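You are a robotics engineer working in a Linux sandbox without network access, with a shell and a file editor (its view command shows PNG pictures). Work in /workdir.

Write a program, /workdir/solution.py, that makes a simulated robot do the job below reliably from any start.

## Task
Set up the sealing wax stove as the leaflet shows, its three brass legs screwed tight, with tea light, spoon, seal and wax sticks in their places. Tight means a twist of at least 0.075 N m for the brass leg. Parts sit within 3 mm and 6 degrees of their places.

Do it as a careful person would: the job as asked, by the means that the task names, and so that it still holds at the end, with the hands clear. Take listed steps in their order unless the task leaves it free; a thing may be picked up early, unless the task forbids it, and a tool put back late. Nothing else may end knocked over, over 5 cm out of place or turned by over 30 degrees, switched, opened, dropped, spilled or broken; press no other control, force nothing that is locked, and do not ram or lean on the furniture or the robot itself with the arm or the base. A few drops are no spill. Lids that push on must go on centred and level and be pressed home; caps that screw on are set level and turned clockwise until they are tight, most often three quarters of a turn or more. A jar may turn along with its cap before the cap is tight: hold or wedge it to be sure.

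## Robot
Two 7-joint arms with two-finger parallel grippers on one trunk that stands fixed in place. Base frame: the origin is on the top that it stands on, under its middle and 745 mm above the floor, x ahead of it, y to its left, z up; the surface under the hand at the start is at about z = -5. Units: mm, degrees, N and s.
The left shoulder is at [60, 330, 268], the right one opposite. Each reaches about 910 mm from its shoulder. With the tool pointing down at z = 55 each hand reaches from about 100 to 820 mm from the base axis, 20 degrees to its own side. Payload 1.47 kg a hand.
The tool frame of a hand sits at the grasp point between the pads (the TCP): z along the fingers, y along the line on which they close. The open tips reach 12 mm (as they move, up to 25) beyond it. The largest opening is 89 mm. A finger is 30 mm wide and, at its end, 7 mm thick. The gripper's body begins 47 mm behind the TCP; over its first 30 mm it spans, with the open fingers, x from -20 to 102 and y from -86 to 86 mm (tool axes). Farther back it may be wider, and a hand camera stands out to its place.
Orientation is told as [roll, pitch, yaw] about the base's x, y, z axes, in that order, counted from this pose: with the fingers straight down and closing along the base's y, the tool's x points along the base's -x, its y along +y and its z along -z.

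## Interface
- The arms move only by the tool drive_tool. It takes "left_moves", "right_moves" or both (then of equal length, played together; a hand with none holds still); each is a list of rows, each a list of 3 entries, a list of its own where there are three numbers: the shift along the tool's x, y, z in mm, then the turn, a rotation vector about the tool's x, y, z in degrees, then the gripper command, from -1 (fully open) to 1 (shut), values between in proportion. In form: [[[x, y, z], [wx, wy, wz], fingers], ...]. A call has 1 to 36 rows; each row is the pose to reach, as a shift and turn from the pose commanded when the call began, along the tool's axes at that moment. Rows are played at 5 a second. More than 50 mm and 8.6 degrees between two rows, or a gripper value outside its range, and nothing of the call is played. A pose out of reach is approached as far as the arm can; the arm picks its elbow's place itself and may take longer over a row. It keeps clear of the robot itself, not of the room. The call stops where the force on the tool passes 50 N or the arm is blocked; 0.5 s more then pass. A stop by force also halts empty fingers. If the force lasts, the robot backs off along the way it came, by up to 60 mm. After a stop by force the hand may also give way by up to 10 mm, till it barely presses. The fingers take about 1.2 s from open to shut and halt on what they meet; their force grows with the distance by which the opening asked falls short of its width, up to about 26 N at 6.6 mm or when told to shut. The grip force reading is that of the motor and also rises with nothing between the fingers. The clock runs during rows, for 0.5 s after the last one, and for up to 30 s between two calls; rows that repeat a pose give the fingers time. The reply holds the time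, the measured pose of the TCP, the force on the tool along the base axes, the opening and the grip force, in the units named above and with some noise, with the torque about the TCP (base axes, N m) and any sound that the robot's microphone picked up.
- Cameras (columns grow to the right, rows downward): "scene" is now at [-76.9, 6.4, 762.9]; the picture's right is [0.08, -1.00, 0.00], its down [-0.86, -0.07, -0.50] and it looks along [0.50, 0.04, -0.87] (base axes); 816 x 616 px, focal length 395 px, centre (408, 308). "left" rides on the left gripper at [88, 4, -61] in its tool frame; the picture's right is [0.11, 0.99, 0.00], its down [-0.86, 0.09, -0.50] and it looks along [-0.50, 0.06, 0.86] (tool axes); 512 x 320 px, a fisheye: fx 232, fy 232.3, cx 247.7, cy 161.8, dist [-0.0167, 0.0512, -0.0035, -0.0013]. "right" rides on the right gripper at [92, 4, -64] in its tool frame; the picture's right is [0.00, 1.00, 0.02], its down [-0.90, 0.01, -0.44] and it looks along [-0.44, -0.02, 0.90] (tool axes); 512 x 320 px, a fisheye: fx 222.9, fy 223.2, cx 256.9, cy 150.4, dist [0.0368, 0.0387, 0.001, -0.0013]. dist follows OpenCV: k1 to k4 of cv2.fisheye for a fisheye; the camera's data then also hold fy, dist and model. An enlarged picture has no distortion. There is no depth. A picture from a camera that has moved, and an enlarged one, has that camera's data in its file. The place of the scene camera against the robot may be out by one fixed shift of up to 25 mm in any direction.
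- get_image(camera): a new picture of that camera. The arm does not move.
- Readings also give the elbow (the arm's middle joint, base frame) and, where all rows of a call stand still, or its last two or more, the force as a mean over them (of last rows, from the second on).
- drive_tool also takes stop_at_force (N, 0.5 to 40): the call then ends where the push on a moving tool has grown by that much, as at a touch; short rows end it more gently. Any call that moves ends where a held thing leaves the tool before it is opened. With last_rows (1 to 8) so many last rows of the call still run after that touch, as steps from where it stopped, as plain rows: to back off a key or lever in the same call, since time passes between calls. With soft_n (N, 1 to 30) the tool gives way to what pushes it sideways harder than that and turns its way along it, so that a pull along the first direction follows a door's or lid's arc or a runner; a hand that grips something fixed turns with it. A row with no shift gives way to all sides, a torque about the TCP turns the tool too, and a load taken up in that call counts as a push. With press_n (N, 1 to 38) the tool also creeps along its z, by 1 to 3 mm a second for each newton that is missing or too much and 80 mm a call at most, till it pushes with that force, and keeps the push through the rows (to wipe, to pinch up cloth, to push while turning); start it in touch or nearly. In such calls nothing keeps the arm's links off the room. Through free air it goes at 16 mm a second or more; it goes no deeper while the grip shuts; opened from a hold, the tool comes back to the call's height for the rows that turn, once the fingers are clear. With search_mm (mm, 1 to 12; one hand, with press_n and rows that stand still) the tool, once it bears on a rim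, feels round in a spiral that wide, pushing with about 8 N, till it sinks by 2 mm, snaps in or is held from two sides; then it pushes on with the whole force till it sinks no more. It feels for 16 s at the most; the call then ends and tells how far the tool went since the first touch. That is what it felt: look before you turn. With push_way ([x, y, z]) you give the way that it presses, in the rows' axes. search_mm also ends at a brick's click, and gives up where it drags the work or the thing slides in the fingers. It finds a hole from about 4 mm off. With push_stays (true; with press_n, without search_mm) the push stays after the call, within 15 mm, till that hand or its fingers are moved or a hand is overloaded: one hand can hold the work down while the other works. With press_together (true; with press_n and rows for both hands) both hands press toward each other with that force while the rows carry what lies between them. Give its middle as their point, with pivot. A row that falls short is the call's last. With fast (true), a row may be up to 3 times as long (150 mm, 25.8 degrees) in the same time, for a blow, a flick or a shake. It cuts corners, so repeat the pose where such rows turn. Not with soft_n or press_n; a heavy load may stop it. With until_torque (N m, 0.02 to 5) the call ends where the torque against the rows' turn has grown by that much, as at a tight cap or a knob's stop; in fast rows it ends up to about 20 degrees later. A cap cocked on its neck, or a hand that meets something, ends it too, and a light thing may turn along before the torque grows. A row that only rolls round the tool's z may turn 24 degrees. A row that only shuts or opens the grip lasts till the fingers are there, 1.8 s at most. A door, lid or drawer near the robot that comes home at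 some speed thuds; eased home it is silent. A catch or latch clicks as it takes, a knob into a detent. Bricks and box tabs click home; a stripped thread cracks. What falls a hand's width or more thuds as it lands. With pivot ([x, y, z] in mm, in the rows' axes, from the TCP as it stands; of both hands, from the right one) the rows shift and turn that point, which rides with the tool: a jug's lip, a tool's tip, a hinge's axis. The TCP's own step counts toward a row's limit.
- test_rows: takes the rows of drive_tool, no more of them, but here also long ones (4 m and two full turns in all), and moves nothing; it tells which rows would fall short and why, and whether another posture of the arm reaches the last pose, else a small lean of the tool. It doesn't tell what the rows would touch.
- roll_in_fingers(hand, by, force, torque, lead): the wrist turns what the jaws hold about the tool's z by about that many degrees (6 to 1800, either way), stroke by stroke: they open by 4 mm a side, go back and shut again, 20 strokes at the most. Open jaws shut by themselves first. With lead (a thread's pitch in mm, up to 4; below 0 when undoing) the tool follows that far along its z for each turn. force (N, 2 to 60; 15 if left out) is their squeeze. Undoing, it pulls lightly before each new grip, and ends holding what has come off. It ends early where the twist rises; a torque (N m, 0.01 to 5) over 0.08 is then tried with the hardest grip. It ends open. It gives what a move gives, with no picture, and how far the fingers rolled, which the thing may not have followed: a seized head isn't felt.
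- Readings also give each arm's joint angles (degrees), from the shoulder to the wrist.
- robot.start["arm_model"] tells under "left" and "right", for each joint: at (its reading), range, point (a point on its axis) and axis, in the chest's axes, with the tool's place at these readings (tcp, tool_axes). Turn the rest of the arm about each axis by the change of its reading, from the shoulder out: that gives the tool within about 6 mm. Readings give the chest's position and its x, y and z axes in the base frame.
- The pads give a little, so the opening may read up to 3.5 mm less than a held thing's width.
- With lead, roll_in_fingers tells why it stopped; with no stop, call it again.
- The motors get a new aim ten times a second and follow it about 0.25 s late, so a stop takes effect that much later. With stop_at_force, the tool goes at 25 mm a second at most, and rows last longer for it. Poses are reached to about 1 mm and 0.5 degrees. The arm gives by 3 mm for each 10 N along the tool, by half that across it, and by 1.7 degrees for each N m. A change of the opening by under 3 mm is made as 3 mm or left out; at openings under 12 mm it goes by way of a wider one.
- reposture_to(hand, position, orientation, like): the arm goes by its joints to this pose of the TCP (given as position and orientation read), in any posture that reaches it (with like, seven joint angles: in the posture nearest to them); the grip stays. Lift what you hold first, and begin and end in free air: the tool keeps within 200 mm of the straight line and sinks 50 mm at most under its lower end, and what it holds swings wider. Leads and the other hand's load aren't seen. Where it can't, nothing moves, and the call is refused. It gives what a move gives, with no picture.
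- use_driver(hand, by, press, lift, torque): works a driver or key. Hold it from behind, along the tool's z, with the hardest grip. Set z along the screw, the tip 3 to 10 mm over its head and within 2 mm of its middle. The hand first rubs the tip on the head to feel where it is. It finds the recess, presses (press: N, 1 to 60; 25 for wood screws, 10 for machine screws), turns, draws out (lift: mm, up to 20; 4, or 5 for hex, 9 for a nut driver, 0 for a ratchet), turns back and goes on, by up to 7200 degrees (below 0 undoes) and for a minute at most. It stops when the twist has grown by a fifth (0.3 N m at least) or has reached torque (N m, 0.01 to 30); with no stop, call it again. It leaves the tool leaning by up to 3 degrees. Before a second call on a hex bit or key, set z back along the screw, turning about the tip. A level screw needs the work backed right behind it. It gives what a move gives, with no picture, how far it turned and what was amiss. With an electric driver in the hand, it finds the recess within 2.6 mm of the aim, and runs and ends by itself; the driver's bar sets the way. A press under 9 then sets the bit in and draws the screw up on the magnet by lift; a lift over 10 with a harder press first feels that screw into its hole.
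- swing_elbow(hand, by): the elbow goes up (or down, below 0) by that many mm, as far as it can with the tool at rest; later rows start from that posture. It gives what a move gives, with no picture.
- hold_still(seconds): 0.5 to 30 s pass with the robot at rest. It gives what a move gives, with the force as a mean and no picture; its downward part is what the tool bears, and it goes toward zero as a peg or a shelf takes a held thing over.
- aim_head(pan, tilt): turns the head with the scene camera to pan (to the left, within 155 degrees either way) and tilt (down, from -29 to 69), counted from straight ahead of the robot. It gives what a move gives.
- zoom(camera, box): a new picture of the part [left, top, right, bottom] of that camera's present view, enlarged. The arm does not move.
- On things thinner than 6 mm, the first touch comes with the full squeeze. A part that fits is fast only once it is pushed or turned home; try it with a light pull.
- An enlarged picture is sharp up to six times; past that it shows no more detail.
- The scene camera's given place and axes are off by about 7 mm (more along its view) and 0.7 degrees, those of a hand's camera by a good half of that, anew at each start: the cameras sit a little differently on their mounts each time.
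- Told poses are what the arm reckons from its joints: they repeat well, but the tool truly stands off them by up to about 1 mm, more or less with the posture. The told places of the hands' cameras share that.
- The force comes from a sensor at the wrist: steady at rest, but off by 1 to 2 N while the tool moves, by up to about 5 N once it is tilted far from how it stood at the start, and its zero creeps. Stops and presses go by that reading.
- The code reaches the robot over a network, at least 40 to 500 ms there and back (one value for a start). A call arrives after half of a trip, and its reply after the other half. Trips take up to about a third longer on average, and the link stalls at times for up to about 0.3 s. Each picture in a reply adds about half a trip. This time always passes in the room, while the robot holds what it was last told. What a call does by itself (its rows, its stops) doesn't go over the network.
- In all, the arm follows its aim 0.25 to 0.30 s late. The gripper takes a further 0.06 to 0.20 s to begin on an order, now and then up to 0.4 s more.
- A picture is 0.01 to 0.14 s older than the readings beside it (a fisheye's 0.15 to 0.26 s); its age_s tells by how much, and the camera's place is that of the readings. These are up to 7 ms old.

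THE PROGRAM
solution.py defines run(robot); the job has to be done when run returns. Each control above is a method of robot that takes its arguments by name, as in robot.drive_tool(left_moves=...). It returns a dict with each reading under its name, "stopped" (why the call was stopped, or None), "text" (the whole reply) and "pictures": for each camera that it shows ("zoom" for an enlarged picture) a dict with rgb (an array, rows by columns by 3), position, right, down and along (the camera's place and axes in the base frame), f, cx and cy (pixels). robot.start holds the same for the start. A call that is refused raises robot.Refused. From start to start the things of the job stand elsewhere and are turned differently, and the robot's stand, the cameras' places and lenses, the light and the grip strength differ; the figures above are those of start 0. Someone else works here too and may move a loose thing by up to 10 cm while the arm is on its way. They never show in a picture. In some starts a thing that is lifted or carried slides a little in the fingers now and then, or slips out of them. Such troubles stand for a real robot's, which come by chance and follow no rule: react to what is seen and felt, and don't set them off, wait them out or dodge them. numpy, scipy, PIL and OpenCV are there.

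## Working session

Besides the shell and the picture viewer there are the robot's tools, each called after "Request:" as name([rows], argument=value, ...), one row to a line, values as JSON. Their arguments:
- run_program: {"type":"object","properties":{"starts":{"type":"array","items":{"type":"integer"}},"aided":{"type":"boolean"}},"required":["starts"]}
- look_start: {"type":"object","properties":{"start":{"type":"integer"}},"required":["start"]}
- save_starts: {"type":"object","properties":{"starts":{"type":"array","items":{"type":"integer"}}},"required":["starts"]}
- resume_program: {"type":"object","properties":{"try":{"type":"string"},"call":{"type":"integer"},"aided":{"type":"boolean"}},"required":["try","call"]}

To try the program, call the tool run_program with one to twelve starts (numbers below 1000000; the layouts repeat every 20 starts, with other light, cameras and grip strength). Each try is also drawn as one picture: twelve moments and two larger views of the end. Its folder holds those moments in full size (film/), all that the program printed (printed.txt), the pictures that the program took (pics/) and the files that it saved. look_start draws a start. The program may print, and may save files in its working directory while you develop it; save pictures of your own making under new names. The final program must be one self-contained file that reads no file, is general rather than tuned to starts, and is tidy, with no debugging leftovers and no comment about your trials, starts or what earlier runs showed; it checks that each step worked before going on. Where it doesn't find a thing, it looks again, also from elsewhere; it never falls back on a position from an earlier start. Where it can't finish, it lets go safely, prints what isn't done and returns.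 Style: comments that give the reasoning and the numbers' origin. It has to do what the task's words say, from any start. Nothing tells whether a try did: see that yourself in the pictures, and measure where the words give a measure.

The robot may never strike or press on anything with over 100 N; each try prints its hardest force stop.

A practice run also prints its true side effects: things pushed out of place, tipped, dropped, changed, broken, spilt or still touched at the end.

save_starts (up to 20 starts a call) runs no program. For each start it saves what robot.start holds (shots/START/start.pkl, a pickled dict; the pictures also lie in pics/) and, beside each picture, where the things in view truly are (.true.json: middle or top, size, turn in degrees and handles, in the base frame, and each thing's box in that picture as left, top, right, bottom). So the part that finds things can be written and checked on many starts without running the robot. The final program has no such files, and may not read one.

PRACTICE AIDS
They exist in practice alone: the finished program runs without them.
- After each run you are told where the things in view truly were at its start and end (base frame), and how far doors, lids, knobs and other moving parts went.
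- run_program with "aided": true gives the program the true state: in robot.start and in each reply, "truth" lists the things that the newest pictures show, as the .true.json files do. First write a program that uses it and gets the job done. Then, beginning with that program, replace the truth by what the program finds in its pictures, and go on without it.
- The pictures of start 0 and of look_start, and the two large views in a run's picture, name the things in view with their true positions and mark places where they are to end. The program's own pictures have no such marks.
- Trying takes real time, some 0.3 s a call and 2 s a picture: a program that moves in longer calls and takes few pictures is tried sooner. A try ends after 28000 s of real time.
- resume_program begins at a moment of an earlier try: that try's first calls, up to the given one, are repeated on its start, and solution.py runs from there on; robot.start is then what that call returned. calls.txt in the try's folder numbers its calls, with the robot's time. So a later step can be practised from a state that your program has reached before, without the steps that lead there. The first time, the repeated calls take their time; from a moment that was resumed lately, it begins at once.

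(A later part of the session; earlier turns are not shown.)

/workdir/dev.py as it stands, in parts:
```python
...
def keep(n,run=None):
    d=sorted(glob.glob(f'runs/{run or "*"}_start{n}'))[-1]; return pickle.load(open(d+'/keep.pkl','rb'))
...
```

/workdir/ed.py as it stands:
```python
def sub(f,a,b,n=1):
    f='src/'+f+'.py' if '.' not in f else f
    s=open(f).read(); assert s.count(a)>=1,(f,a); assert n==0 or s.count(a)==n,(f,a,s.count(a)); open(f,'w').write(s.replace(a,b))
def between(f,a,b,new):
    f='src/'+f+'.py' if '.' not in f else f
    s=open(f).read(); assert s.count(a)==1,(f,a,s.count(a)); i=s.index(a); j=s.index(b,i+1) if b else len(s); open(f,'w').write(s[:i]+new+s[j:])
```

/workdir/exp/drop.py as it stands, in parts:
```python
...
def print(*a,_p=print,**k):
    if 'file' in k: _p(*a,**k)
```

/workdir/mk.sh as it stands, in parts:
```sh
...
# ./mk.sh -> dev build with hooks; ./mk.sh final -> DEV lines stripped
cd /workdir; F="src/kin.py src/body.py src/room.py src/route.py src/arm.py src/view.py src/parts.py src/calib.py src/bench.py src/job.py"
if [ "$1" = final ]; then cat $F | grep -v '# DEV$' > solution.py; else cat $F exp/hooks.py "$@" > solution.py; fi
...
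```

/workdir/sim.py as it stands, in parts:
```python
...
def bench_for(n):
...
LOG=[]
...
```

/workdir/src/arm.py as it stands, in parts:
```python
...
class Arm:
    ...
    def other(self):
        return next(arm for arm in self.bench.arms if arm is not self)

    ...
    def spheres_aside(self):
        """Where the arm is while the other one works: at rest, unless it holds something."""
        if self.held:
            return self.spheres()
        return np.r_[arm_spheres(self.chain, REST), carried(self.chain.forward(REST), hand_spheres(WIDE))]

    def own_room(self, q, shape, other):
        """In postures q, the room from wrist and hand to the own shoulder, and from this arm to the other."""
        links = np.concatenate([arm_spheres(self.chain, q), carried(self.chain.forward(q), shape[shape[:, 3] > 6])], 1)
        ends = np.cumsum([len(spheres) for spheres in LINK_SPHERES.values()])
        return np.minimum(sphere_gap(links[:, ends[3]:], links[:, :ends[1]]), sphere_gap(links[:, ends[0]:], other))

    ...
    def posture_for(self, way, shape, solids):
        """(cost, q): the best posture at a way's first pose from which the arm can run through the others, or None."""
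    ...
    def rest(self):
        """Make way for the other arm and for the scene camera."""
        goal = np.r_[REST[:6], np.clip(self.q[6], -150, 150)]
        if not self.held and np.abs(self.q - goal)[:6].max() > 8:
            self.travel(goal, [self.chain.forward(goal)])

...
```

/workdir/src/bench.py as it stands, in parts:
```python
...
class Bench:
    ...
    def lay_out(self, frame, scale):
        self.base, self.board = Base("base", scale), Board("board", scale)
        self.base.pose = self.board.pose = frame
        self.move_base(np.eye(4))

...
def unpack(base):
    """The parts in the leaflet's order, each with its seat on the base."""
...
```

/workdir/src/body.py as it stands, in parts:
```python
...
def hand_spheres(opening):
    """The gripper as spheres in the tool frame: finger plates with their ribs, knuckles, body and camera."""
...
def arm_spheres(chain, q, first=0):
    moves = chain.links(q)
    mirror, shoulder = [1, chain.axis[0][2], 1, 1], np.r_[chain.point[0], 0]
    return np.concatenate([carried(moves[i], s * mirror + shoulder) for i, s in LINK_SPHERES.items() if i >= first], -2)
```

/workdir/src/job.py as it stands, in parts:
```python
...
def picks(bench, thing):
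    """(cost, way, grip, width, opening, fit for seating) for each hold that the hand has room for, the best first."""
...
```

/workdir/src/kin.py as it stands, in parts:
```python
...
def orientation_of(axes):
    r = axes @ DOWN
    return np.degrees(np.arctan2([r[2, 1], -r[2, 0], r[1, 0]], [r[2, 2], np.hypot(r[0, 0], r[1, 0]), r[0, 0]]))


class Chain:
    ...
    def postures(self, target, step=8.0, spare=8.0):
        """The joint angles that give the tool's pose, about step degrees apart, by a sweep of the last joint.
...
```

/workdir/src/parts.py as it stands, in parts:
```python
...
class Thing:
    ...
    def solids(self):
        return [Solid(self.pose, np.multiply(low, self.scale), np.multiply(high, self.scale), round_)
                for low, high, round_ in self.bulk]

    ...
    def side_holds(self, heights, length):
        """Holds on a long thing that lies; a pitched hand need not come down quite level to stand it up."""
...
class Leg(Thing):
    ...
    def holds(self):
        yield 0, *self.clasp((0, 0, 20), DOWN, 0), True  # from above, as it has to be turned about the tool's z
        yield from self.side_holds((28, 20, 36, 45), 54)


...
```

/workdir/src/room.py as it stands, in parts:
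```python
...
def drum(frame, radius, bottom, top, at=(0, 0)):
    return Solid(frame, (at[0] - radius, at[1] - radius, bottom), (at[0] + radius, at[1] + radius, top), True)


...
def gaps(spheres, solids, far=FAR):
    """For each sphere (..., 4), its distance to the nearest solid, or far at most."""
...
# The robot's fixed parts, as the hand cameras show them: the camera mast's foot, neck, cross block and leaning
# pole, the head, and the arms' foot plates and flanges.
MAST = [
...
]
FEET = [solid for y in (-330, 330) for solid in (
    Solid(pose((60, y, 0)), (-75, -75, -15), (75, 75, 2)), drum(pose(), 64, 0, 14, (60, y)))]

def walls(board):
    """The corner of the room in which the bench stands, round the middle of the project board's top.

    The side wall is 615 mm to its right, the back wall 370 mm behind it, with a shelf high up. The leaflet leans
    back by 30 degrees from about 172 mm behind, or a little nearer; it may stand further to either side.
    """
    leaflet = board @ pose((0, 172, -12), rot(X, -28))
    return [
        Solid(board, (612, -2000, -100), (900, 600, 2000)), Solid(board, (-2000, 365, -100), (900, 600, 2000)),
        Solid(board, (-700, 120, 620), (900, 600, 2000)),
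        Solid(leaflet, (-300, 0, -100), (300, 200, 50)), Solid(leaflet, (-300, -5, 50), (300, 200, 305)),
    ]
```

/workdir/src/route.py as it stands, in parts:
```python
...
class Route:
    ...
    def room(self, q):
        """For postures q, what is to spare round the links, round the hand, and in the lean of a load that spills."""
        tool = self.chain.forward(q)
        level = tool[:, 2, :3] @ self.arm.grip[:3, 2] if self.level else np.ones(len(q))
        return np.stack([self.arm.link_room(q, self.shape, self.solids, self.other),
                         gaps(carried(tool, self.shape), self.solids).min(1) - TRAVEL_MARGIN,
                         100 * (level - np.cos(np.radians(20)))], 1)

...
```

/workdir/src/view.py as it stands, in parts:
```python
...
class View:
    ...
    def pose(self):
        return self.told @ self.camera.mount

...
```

```bash
cd /workdir && cat > e.py <<'E'
from ed import *
between('src/room.py','FEET = [solid','\n\ndef walls','FEET = [drum(pose(), 64, -15, 14, (60, y)) for y in (-330, 330)]\n')
sub('src/room.py',"and the arms' foot plates and flanges.","and the flanges at the arms' feet.")
sub('src/parts.py',"self.side_holds((28, 20, 36, 45), 54)","self.side_holds((28, 20, 36, 41, 12, 5), 54)")
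E
python e.py; cat > y7.py <<'E'
from sim import *
def st(n,j):
    k=keep(n)[j]; r,b=bench_for(n%20); LOG.clear(); b.lay_out(k['base'],k['s']); b.things=unpack(b.base)
    for t,p,d in zip(b.things,k['poses'],k['done']): t.pose,t.done=p,d
    t=b.things[k['i']]; b.rest(); t.pose=k['at']; return b,t
if __name__=='__main__':
  for n,j in eval(sys.argv[1]):
    b,t=st(n,j); b.whim=40; H=picks(b,t); print(n,t.centre,len(H)); S=b.solids(); seen=set()
    for c,way,grip,w,o,_ in sorted(H,key=first):
        key=tuple(orientation_of(way[2][:3,:3]).round())
        if key in seen or len(seen)>13: continue
        seen.add(key); s=''
        for a in b.arms:
            Q=a.chain.postures(way[2],5.,5.)
            if len(Q):
                own=a.own_room(Q,hand_spheres(o),a.other.spheres_aside()); env=gaps(arm_spheres(a.chain,Q,1),S).min(1); i=np.minimum(own-14,env-14).argmax()
                s+=' %s own%.0f env%.0f %s'%(a.hand[0],own[i],env[i],'OK' if a.posture_for(way,hand_spheres(o),S) else '')
        print('  ',round(w),np.array(key),s)
E
python y7.py "[(319,29),(301,36),(303,45)]"
```

```text
319 [37.35 55.92  1.59] 33
   14 [-0. 62. 92.]  l own-57 env11  r own-57 env-31 
   14 [-0. 47. 92.]  r own-32 env9 
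   14 [ 21.  45. 107.]  r own-26 env40 
   14 [ 30.  58. 117.]  l own-67 env40  r own-67 env-19 
   14 [ -0. -16. -88.]  l own54 env40 OK r own5 env40 
   14 [-30.  58.  66.]  l own-22 env14  r own-22 env7 
   14 [ -0. -30. -88.]  l own39 env40  r own-40 env9 
   14 [-16. -15. -85.]  l own67 env40 OK r own10 env40 
   14 [-0. 30. 92.]  l own40 env40  r own-41 env8 
   14 [-17. -29. -80.]  l own40 env40  r own-33 env40 
   14 [ 16. -15. -92.]  l own54 env40 OK r own40 env40 OK
   14 [-21.  45.  77.]  l own11 env40  r own11 env25 
301 [113.57 265.95  -2.16] 237
   14 [  -0.   -1. -180.]  l own1 env40  r own-13 env27 
   14 [  -0.   13. -180.]  r own-67 env40 
   14 [  0. -13.   0.]  r own-70 env40 
   14 [0. 1. 0.]  l own-8 env40  r own-20 env22 
   14 [  -0.   27. -180.]  r own-44 env-41 
   14 [  0. -27.   0.]  r own-40 env-40 
   14 [ 15. -12.  -3.]  l own-3 env40  r own-50 env40 
   14 [-15.  12. 177.]  l own3 env40  r own-49 env40 
   14 [  -0.  -29. -180.]  l own30 env40 OK r own30 env30 OK
   14 [ 0. 15.  0.]  l own-10 env40  r own-10 env1 
   14 [ 0. 46.  0.]  l own14 env40  r own13 env20 
   14 [ 0. 29.  0.]  l own-8 env40  r own-8 env-5 
   14 [-17.  26. 172.]  l own-19 env40  r own-20 env-18 
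   14 [ 17. -26.  -8.]  l own-14 env40  r own-25 env-23 
303 [127.6  308.35   0.72] 0
```

```bash
cd /workdir && cat mk.sh && wc -l src/*.py
```

```text
#!/bin/sh
# ./mk.sh -> dev build with hooks; ./mk.sh final -> DEV lines stripped
cd /workdir; F="src/kin.py src/body.py src/room.py src/route.py src/arm.py src/view.py src/parts.py src/calib.py src/bench.py src/job.py"
if [ "$1" = final ]; then cat $F | grep -v '# DEV$' > solution.py; else cat $F exp/hooks.py "$@" > solution.py; fi
python -m py_compile solution.py; wc -l solution.py
   194 src/arm.py
   330 src/bench.py
    58 src/body.py
    89 src/calib.py
   489 src/job.py
   151 src/kin.py
   450 src/parts.py
    72 src/room.py
   121 src/route.py
   232 src/view.py
  2186 total
```

```bash
cd /workdir && cat src/job.py
```

```text
def leeway(bench, thing, ways, width):
    """For each way of the hand, (cost, opening): the widest opening round this width that leaves room to spare."""
    ways = np.reshape(ways, (-1, 3, 4, 4))
    ways = np.concatenate([ways, (ways[:, 1:] + ways[:, :-1]) / 2], 1)
    others = [solid for solid in bench.solids(thing) if solid not in bench.floors]
    costs, openings = np.full(len(ways), np.inf), np.zeros(len(ways))
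    open_cases = np.arange(len(ways))
    for play, price in ((16, 0), (8, 5), (4.5, 14)):
        if len(open_cases):
            opening = min(width + play, WIDE)
            shape = np.r_[hand_spheres(opening), hand_spheres(width)]
            shape[shape[:, 3] > 12, 3] += 3  # the gripper's body is known less well than its fingers
            spheres = carried(ways[open_cases], shape)
            room, floor = gaps(spheres, others, 8.0).min((1, 2)), gaps(spheres, bench.floors, 2.0).min((1, 2))
            enough = np.minimum(room - 0.8, floor - 0.5) > -bench.whim / 25  # after setbacks, a brush is worth the try
            cost = np.where(enough, price + 0.8 * (8 - room) ** 2 + 80 * np.maximum(0.5 - floor, 0), np.inf)
            better = cost < costs[open_cases]
            costs[open_cases[better]], openings[open_cases[better]] = cost[better], opening
            open_cases = open_cases[(cost > 5) & (np.minimum(room, floor) > -7)]
    return zip(costs, openings)


def picks(bench, thing):
    """(cost, way, grip, width, opening, fit for seating) for each hold that the hand has room for, the best first."""
    if not thing.upright:
        thing.pose = alike(thing, thing.pose, pose(axes=np.array([Z, np.cross(thing.pose[:3, 2], Z), 0 * Z]).T))
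    top = apply(thing.pose, thing.points)[:, 2].max()
    found = []
    for cost, hold, width, seats in thing.holds():
        tools = [tool for tool in thing.pose @ np.array(thing.turns()) @ hold
                 if tool[2, 2] < -0.42 and abs(tool[2, 1]) < 0.53]
        ways = []
        for tool in tools:
            # Out between the pads until the tips clear the part, then back along the fingers.
            up = unit(Z - tool[:3, 1] * tool[2, 1])
            tips = apply(tool, [(x, 0, tip_reach(width)) for x in (-16, 16)])[:, 2].min()
            near = shifted(tool, up * max(top - tips + 5, 18))
            ways.append([shifted(near, 25 * Z - 40 * tool[:3, 2]), near, tool])
        for way, (price, opening) in zip(ways, leeway(bench, thing, ways, width)):
            if price < np.inf:
                tool = way[2]
                price += 50 * abs(tool[2, 1]) + sum(45 * (np.abs(tool - miss) < [0.2, 0.2, 0.2, 5]).all()
                                                    for miss in thing.misses)
                found.append((cost + price, way, inv(hold), width, opening, seats))
    return bench.ranked(found)


def seat_goals(thing):
    return [(0, thing.seat @ turn) for turn in thing.turns()]


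def spot_goals(bench, thing, axes):
    """(cost, pose) for setting a part down with these axes, at any turn, on bare and roomy places of the mat."""
    rest = shifted(thing.resting(axes), -axes @ thing.middle * [1, 1, 0])
    spots = bench.on_board(list(product(range(-280, 281, 35), range(-100, 141, 30), [-22])))
    others = [solid for solid in bench.solids(thing) if solid not in bench.floors[:2]]
    room = gaps(as_spheres(spots + 8 * Z), others, 90.0)
    room -= np.hypot(*apply(rest, thing.points)[:, :2].T).max()
    cost = 0.05 * np.linalg.norm(spots - thing.seat[:3, 3], axis=1) + 0.4 * np.maximum(0, 55 - room)
    chosen = []
    for i in np.argsort(cost):
        if len(chosen) < 6 and all(np.linalg.norm(spots[i] - spots[j]) > 60 for j in chosen):
            chosen.append(i)
    goals = []
    for i, turn in product(chosen, rot(Z, range(0, 360, 20))):
        at = shifted(pose(axes=turn) @ rest, spots[i])
        if gaps(carried(at, thing.spheres()), others).min() > 14:
            # To stand up one that lies, the hand leans over its top end: that should point sideways and into free room.
            free = gaps(as_spheres(apply(at, 130 * Z) + 40 * Z), others, 110.0)
            goals.append((cost[i] + 15 * abs(at[0, 2]) + 0.4 * (110 - free), at))
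    return goals


def placing(bench, arm, thing, grip, width, goals, seating):
    """(cost, q, arm, way, goal, opening) for the best of the goals that the arm can bring the part to, or None."""
    near = 10 + thing.entry * seating
    above = max(near + 25, 90 + (bench.base.pose - thing.seat)[2, 3]) if seating else 55  # 90 clears the fork
    ways = [[shifted(goal @ inv(grip), Z * up) for up in (above, near, 0)] for _, goal in goals]
    scene_eye, options = camera_pose(bench.camera.lens)[:3, 3], []
    for (cost, goal), way, (price, opening) in zip(goals, ways, leeway(bench, thing, ways, width)):
        if price < np.inf:
            # The scene camera should see the part in the hand too, and from another side than the hand's camera.
            points = apply(way[1] @ grip, thing.points[::7])
            seen = in_sight(scene_eye, points, carried(way[1], hand_spheres(width))).mean()
            along = unit(scene_eye - points[0]) @ unit((way[1] @ arm.bracket)[:3, 3] - points[0])
            lean = np.degrees(np.arccos(np.clip(-way[1][2, 2], -1, 1)))  # a level hand needs a long way round
            cost += price + 30 * (1 - seen) + 40 * max(0, along - 0.5) + max(0, lean - 47)
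            options.append((cost, arm, way, goal, opening))
    if seating and type(thing) is Leg and len(options) < len(goals):
        return None  # the hand has to turn right round there
    return bench.cheapest(options, np.r_[hand_spheres(width), carried(grip, thing.spheres())], bench.solids(thing))


def plan(bench, thing, holds, goals, seating):
    """(q, arm, way, grip, width, opening) for the best pick from which one of the goals can be reached, or None."""
    solids, placings, blocked, found = bench.solids(), {}, set(), []
    for cost, way, grip, width, opening, seats in holds:
        if len(found) > 40 or found and cost > found[0][1] + 25:
            break
        for arm in bench.arms if seats or not seating else []:
            # Holds that differ only by a turn about the vertical place alike; those that only shift reach alike.
            kind = (arm, width, *np.round((goals[0][1] @ inv(grip))[2], 2), round(np.linalg.norm(grip[:3, 3])),
                    round(grip[0, 3]))
            bearing = (arm, *np.round(way[2][:3, :3], 2).flat)
            if bearing in blocked or not placings.get(kind, True):
                continue
            posture = arm.posture_for(way, hand_spheres(opening), solids)
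            if not posture:
                blocked.add(bearing)
                continue
            if kind not in placings:
                placings[kind] = placing(bench, arm, thing, grip, width, goals, seating)
            if placings[kind]:
                stretch = 0.04 * np.linalg.norm(thing.centre - arm.chain.point[0])
                found.append((cost + 0.2 * posture[0] + placings[kind][0] + stretch, cost,
                              posture[1], arm, way, grip, width, opening))
    return min(found, key=first)[2:] if found else None


def last_look(bench, thing, arm):
    """How far the part lies from where the hand expects it. At this distance the arm's own error drops out."""
    view, solids = bench.look(arm, thing.centre, thing.radius + 20), bench.solids(thing)
    at = fit(thing, [view], thing.pose, (3, 3, 0.01, 0.01, 0.01, 0.3), solids)
    shift, across = apply(at - thing.pose, thing.middle), arm.aim[:3, 1]
    judge(bench, "near", thing, [view], at, rating_of(thing, [view], at, solids))  # DEV
    if not thing.upright:  # the camera may look along it, and only the way across it matters
        shift = across * (shift @ across)
    if rating_of(thing, [view], at, solids) < 0.21 or np.linalg.norm(shift) > 3.5:  # a bare place rates about 0.1
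        raise Trouble(f"the {thing.name} is no longer where it was")
    return shift


def close_on(arm, thing, width, opening):
    """Grip a part. A stick that is taken askew wedges in its holder, so the jaws turn the way that it twists them."""
    for _ in range(4):
        zero = arm.read("torque")[2]
        # Far enough under its width for the full squeeze, yet not shut, as the tips go deeper on their way.
        arm.drive(opening=max(width - 11, 0))
        torque = arm.read("torque")[2] - zero
        askew = abs(torque) > 0.025  # N m, twice the sensor's noise
        if -4.5 < arm.opening - width < (0.7 if askew else 3):
            return
        arm.drive(opening=opening)
        if not askew:
            break
        arm.drive(pose(thing.centre, rot(Z, 8 * np.sign(torque))) @ shifted(arm.aim, -thing.centre))
    raise Trouble(f"the fingers missed the {thing.name}")


def pick(bench, thing, q, arm, way, grip, width, opening):
    above, near, tool = way
    note("pick", thing.name, arm.hand, tool[:3, 3], orientation_of(tool[:3, :3]), "open", opening, "q", q)  # DEV
    thing.misses.append(tool)  # until it has worked
    arm.other.rest()
    arm.drive(opening=opening)
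    arm.travel(q, way)
    arm.approach(above, near)
    try:
        shift = last_look(bench, thing, arm)
        for aside in np.outer((0, 1.2, -1.2), tool[:3, 1]):  # the ring leaves the jaws less than a millimetre of room
            arm.settle_at(shifted(near, shift + aside))
            arm.touch(shifted(tool, shift + aside), 2.5)
            if np.linalg.norm((arm.measured() - tool)[:3, 3] - shift - aside) < 2.5:
                break
            arm.drive(shifted(near, shift + aside), step=5)
        else:
            raise Trouble(f"the fingers met something beside the {thing.name}")
        close_on(arm, thing, width, opening)
        clasp = arm.aim
        arm.held, arm.grip, thing.pose = thing, grip, None
        arm.nominal = grip  # DEV
        if arm.touch(shifted(clasp, (near - tool)[:3, 3]), 5):  # a part that jams in its holder would lift the board
            arm.touch(clasp)
            arm.held, thing.pose = None, tool @ grip
            arm.drive(opening=opening)
            raise Trouble(f"the {thing.name} is stuck")
        thing.misses = []
    finally:
        arm.withdraw(shifted(arm.aim, (near - tool)[:3, 3] * (near - arm.aim)[2, 3] / (near - tool)[2, 3]), above)


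def sighting(bench, eye, arm, seating):
    """A view of the held part; over the base it is shifted to fit the base itself. Gives the shift too."""
    thing, at = arm.held, arm.measured() @ arm.grip
    view = bench.look(eye, apply(at, thing.middle / 2), thing.radius + 35)
    stray = np.zeros(3)
    if seating:
        thing.pose, base = at, bench.base
        stray = (base.pose - fit(base, [view], base.pose, (1, 1, 0.01, 0.001, 0.001, 0.001), bench.solids(),
                                 (2.5, 1.5, 1)))[:3, 3]
        thing.pose, view.told = None, shifted(view.told, stray)
    return view, stray


def in_fingers(thing, views, tool, grip, opening, solids):
    """(rating, pose) of a held part if it has kept its place in the fingers, and the same if it has slid."""
    at = tool @ grip
    # It slides and turns in the plane of the pads.
    shifts = np.array(list(product(np.arange(-12, 12.1, 1.5), [0], np.arange(-12, 15.1, 1.5)))) @ tool[:3, :3].T
    pads, tried = tool @ pose((0, 0, tip_reach(opening) - 6 - thing.swivel)), []
    for pitch, roll in product(range(-24, 25, 6), range(-thing.swivel, thing.swivel + 1, 4)):
        turned = pads @ pose(axes=from_rotvec([roll, pitch, 0])) @ inv(pads) @ at
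        ratings = sum(rate(thing, view, turned, shifts, 1.5, solids) for view in views)
        tried.append((ratings.max(), shifted(turned, shifts[ratings.argmax()])))
    starts = [at] + [start for _, start in sorted(tried, key=first)[-2:]]
    spread = (5, 0.4 + thing.swivel / 4, 5, 1 + thing.swivel / 2, 8, 3)
    return (best_fit(thing, views, [at], (0.7, 0.3, 0.4, 0.2, 0.3, 0.5), solids, tool[:3, :3]),
            best_fit(thing, views, starts, spread, solids, tool[:3, :3]))


def weigh_up(bench, arm, seating):
    """Correct arm.grip by what the cameras show; gives how far the arm truly stands from its told place."""
    thing, solids = arm.held, bench.solids()
    own, stray = sighting(bench, arm, arm, seating)
    views, tool = [own, sighting(bench, None, arm, seating)[0]], shifted(arm.measured(), stray)
    if seating:
        with suppress(Trouble):  # the other hand sees best how it leans between the pads, where it has room to look
            points = apply(tool @ arm.grip, thing.points[thing.points[:, 2] < 10][::5])
            bench.hover(points, distance=250, arms=[arm.other], abeam=tool[:3, 1])
            views.append(sighting(bench, arm.other, arm, seating)[0])
        arm.other.rest()
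    kept, slid = in_fingers(thing, views, tool, arm.grip, arm.opening, solids)
    own_gain = rating_of(thing, [own], slid[1], solids) / rating_of(thing, [own], kept[1], solids)
    rating, at = slid if slid[0] > 1.1 * kept[0] and own_gain > 1.12 else kept
    judge(bench, "held", arm.held, views, at, rating)  # DEV
    change = inv(tool) @ at @ inv(arm.grip)  # DEV
    note("grip change", apply(inv(tool) @ at - arm.grip, thing.middle), rotvec(change[:3, :3]), "kept %.2f slid %.2f own %.2f" % (kept[0], slid[0], own_gain))  # DEV
    arm.grip = inv(tool) @ at
    return stray


def line_up(bench, arm, goal, height, seating):
    """Bring the held part to a height straight over the goal; gives the tool's told pose with the part at the goal."""
    thing = arm.held
    for _ in range(4):
        stray = weigh_up(bench, arm, seating)
        now = arm.measured() @ arm.grip
        wanted = shifted(alike(thing, goal, now), -stray)
        tool = wanted @ inv(arm.grip)
        off, turned = apart(thing, shifted(wanted, height * Z), now)
        note("line up", off, turned)  # DEV
        if turned > 25:
            raise Trouble(f"the {thing.name} has turned too far in the fingers")
        arm.settle_at(shifted(tool, height * Z))
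        if off < 2 and turned < 2:
            break
    return tool


def put(bench, arm, width, goals, seating):
    """Carry the held part to the best of the goals, lower it until it bears, and let go."""
    thing = arm.held
    choice = placing(bench, arm, thing, arm.grip, width, goals, seating)
    if not choice:
        raise Trouble(f"no room to set the {thing.name} down")
    _, q, _, way, goal, opening = choice
    above, near, tool = way
    note("put", thing.name, seating, tool[:3, 3], orientation_of(tool[:3, :3]), "open", opening, "q", q)  # DEV
    height = (near - tool)[2, 3]
    arm.other.rest()
    arm.travel(q, way)
    arm.approach(above, near)
    try:
        if seating:
            insert(bench, arm, goal, height)
        else:
            tool = line_up(bench, arm, goal, height, False)
            arm.touch(shifted(tool, -10 * Z))
            note("short of mat", (arm.measured() - tool)[2, 3])  # DEV
            if (arm.measured() - tool)[2, 3] > 6:
                raise Trouble(f"something lies where the {thing.name} was to go")
        if seating and type(thing) is Leg:
            screw(arm, thing)
        arm.held, thing.pose = None, goal
        arm.drive(opening=opening)
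    finally:
        rise = max((above - arm.aim)[2, 3], height + 15)
        arm.withdraw(shifted(arm.aim, (height + 15) * Z), shifted(arm.aim, rise * Z))


def insert(bench, arm, goal, height):
    """Lower the held part into its seat; where it lands on the rim, feel round for the way in."""
    thing = arm.held
    proud = 5 if type(thing) is Leg else 2.3  # a leg sinks only to the start of its thread, 3.3 mm above its seat
    for _ in range(3):
        tool = line_up(bench, arm, goal, height, True)
        arm.touch(shifted(tool, -2.5 * Z))
        note("short of seat", arm.measured()[2, 3] - tool[2, 3])  # DEV
        if (arm.measured() - tool)[2, 3] > proud:
            arm.drive(settle=2, press_n=6, search_mm=2.5, push_way=(-arm.aim[2, :3]).tolist())
            note("short of seat after search", arm.measured()[2, 3] - tool[2, 3])  # DEV
        if (arm.measured() - tool)[2, 3] <= proud:
            return
        arm.drive(shifted(tool, height * Z), step=4)
    raise Trouble(f"the {thing.name} does not go into its seat")


TIGHT = 0.1  # N m: the 0.075 that the task asks for, and the wrist sensor's noise


def twist(arm, leg):
    """Turn a leg on with the full grip until the pads slip on it; gives the twist that it stood."""
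    arm.drive(opening=leg.width + 8)
    if arm.spare_roll() < 60:
        arm.drive(arm.aim @ pose(axes=rot(Z, -60)), turn=20)
    arm.wait(2)
    zero, twists = arm.read("torque")[2], []
    arm.drive(opening=0)
    for _ in range(7):
        arm.drive(arm.aim @ pose(axes=rot(Z, 7)), turn=3.5, settle=0)
        twists.append(arm.read("torque")[2] - zero)
    arm.drive(opening=leg.width + 8)
    note("twist", np.array(twists), np.mean(twists[2:]))  # DEV
    return np.mean(twists[2:])


def screw(arm, leg):
    """Screw tight the leg that the hand has just set on its stud; its thread is about three turns long."""
    # A quarter turn about the stud lets the thread take before the fingers let go to centre themselves.
    stud, start = pose((arm.measured() @ arm.grip)[:3, 3]), arm.aim
    arm.play([stud @ pose(-Z * turn / 360, rot(Z, -turn)) @ inv(stud) @ start
              for turn in np.linspace(0, np.clip(arm.spare_roll(), 1, 90), 16)[1:]], until_torque=0.12)
    arm.held, leg.pose = None, leg.seat
    arm.drive(opening=leg.width + 10)
    hold = next(leg.holds())[1]
    arm.settle_at(alike(leg, stud, arm.aim @ inv(hold)) @ hold)
    rolled = 0
    for _ in range(3):  # a call rolls for a minute, about 1000 degrees; the pitch is a millimetre
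        reply = arm.move("roll_in_fingers", None, hand=arm.hand, by=1800, lead=leg.scale, torque=TIGHT)
        rolled += reply["fingers rolled"]
        if reply["stopped"]:
            if rolled < 500:  # stiff so early, it sits cocked on its stud
                break
            if twist(arm, leg) > 0.85 * TIGHT or "torque asked" in reply["stopped"]:
                leg.done = True
                return
    arm.move("roll_in_fingers", None, hand=arm.hand, by=-min(rolled + 360, 1800), lead=-leg.scale)
    arm.drive(opening=leg.width - 11)
    if arm.opening > leg.width - 4:
        arm.held, arm.grip, leg.pose = leg, inv(hold), None
    raise Trouble(f"the {leg.name} does not screw tight")


def is_seated(bench, thing):
    """Whether close views from several sides show the part in its place, well within the 3 mm and 6 degrees asked."""
    bench.check_base()
    solids, views = bench.solids(thing), []
    upper = apply(thing.seat, thing.points[thing.points[:, 2] > thing.middle[2]][::9])
    starts = [thing.seat, shifted(thing.seat, 0.7 * thing.entry * Z)]
    for _ in range(4):
        views.append(bench.look(bench.hover(upper, views, but=thing), thing.centre, thing.radius + 35))
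        if len(views) > 1:
            rating, at = best_fit(thing, views, starts, (2, 2, 3, 3, 3, 4), solids)
            judge(bench, "seated", thing, views, at, rating)  # DEV
            note("seated?", apply(at - thing.seat, thing.middle), apart(thing, at, thing.seat)[1])  # DEV
            at = thing.verified(views, at, solids) if rating > 0.33 else None  # seated, it rates about 0.5
            if at is not None and np.less(apart(thing, at, thing.seat), (2.5, 5)).all():
                return True
    return False


def set_aside(bench, thing):
    """Move a part to a roomy spot on the mat, standing if the hand can manage that. Gives whether it was moved."""
    holds = picks(bench, thing)
    for axes in thing.stands:
        # It is never laid down, and from a roomy spot it is moved only to bring it nearer to upright.
        if axes[2, 2] - thing.pose[2, 2] < (0.3 if thing.parked else -0.9):
            break
        goals = spot_goals(bench, thing, axes)
        choice = plan(bench, thing, holds, goals, False) if goals else None
        if choice:
            pick(bench, thing, *choice)
            put(bench, choice[1], choice[4], goals, False)
            thing.parked_at = thing.centre
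            return True
    return False


def advance(bench, thing):
    """One pick and place that brings a part nearer to its seat: into it, upright, or with more room round it."""
    bench.check_base()
    bench.check_others(thing)
    bench.locate(thing)
    choice = plan(bench, thing, picks(bench, thing), seat_goals(thing), True) if thing.upright else None
    if choice:
        pick(bench, thing, *choice)
        put(bench, choice[1], choice[4], seat_goals(thing), True)
        thing.done = thing.done or is_seated(bench, thing)
    elif not set_aside(bench, thing):
        for other in bench.neighbours(thing, thing.seat if thing.parked and thing.upright else thing.pose):
            if not other.parked:
                bench.locate(other)
                if set_aside(bench, other):
                    return
        thing.parked_at = None
        raise Trouble(f"no hand can bring the {thing.name} to its seat")


def clear_hands(bench):
    """Set down whatever a hand still holds: on a bare spot if it gets there, else gently right below."""
    for arm, attempt in product(bench.arms, range(5)):
        thing = arm.held
        with suppress(Trouble):
            if thing and attempt < 4:
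                bench.whim = 20 * attempt
                bench.check_base()
                bench.check_others(thing)
                weigh_up(bench, arm, False)
                goals = [(cost + 60 * i, at) for i, axes in enumerate(thing.stands)
                         for cost, at in spot_goals(bench, thing, axes)]
                put(bench, arm, arm.opening, goals, False)
            elif thing:
                start = arm.aim
                arm.touch(shifted(start, -start[2, 3] * Z), 4)
                arm.held, thing.lost_at = None, arm.aim[:3, 3]
                arm.drive(opening=min(arm.opening + 8, WIDE))
                arm.drive(start)
    with suppress(Trouble):
        bench.rest()


def seat_all(bench, things):
    """Seat parts among which the order is free; one that gives trouble waits for the others."""
    for _ in range(24 * len(things)):
        thing = min((thing for thing in things if not thing.done), key=lambda thing: thing.setbacks, default=None)
        if thing is None:
            return
        if thing.setbacks > 9:
            break
        try:
            bench.whim = min(20 * thing.setbacks, 60)
            advance(bench, thing)
        except Trouble as trouble:
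            print(f"Setback: {trouble}.")
            note("TROUBLE", trouble)  # DEV
            thing.setbacks += not isinstance(trouble, Slip)  # a slip says nothing against the way chosen
            clear_hands(bench)
    raise Trouble(f"the {things[0].name} cannot be seated")


def still_seated(bench, thing):
    """A quick look by the scene camera, and close ones only if that leaves doubt."""
    view = bench.look(None, thing.centre, 110)
    rating = rating_of(thing, [view], thing.seat, bench.solids(thing), 1.2)
    judge(bench, "still", thing, [view], thing.seat, rating)  # DEV
    return rating > thing.sure or is_seated(bench, thing)


def set_up_stove(bench):
    for pan in (0, 20, -20, None):
        try:
            bench.set_up()
            break
        except Trouble as trouble:
            if pan is None:
                raise
            print(f"Setback: {trouble}.")
            note("TROUBLE", trouble)  # DEV
            bench.whim += 20
            bench.turn_head(pan)
    things = bench.things
    for _ in range(3):
        for step in (things[:3], things[3:4], things[4:5], things[5:6], things[6:7], things[7:]):  # as in the leaflet
            seat_all(bench, step)
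        bench.rest()
        bench.check_base()
        # Later work can only have disturbed what lies open; the spoon vouches for the ring that it rests on.
        for thing in things[5:]:
            thing.done = still_seated(bench, thing)
        if all(thing.done for thing in things):
            break


def run(robot):
    bench = Bench(robot)
    try:
        set_up_stove(bench)
    except Trouble as trouble:
        print(f"Giving up: {trouble}.")
        note("GIVING UP", trouble)  # DEV
    except Exception:  # DEV
        note("CRASH", traceback.format_exc()); print("CRASH"); STATE["limit"] = 10**9  # DEV
    finish(bench)  # DEV
    if bench.fixed:
        clear_hands(bench)
    left = [thing.name for thing in bench.things if not thing.done] if bench.things else ["all parts"]
    print(f"Not in place: {', '.join(left)}." if left else "The stove is set up.")
```

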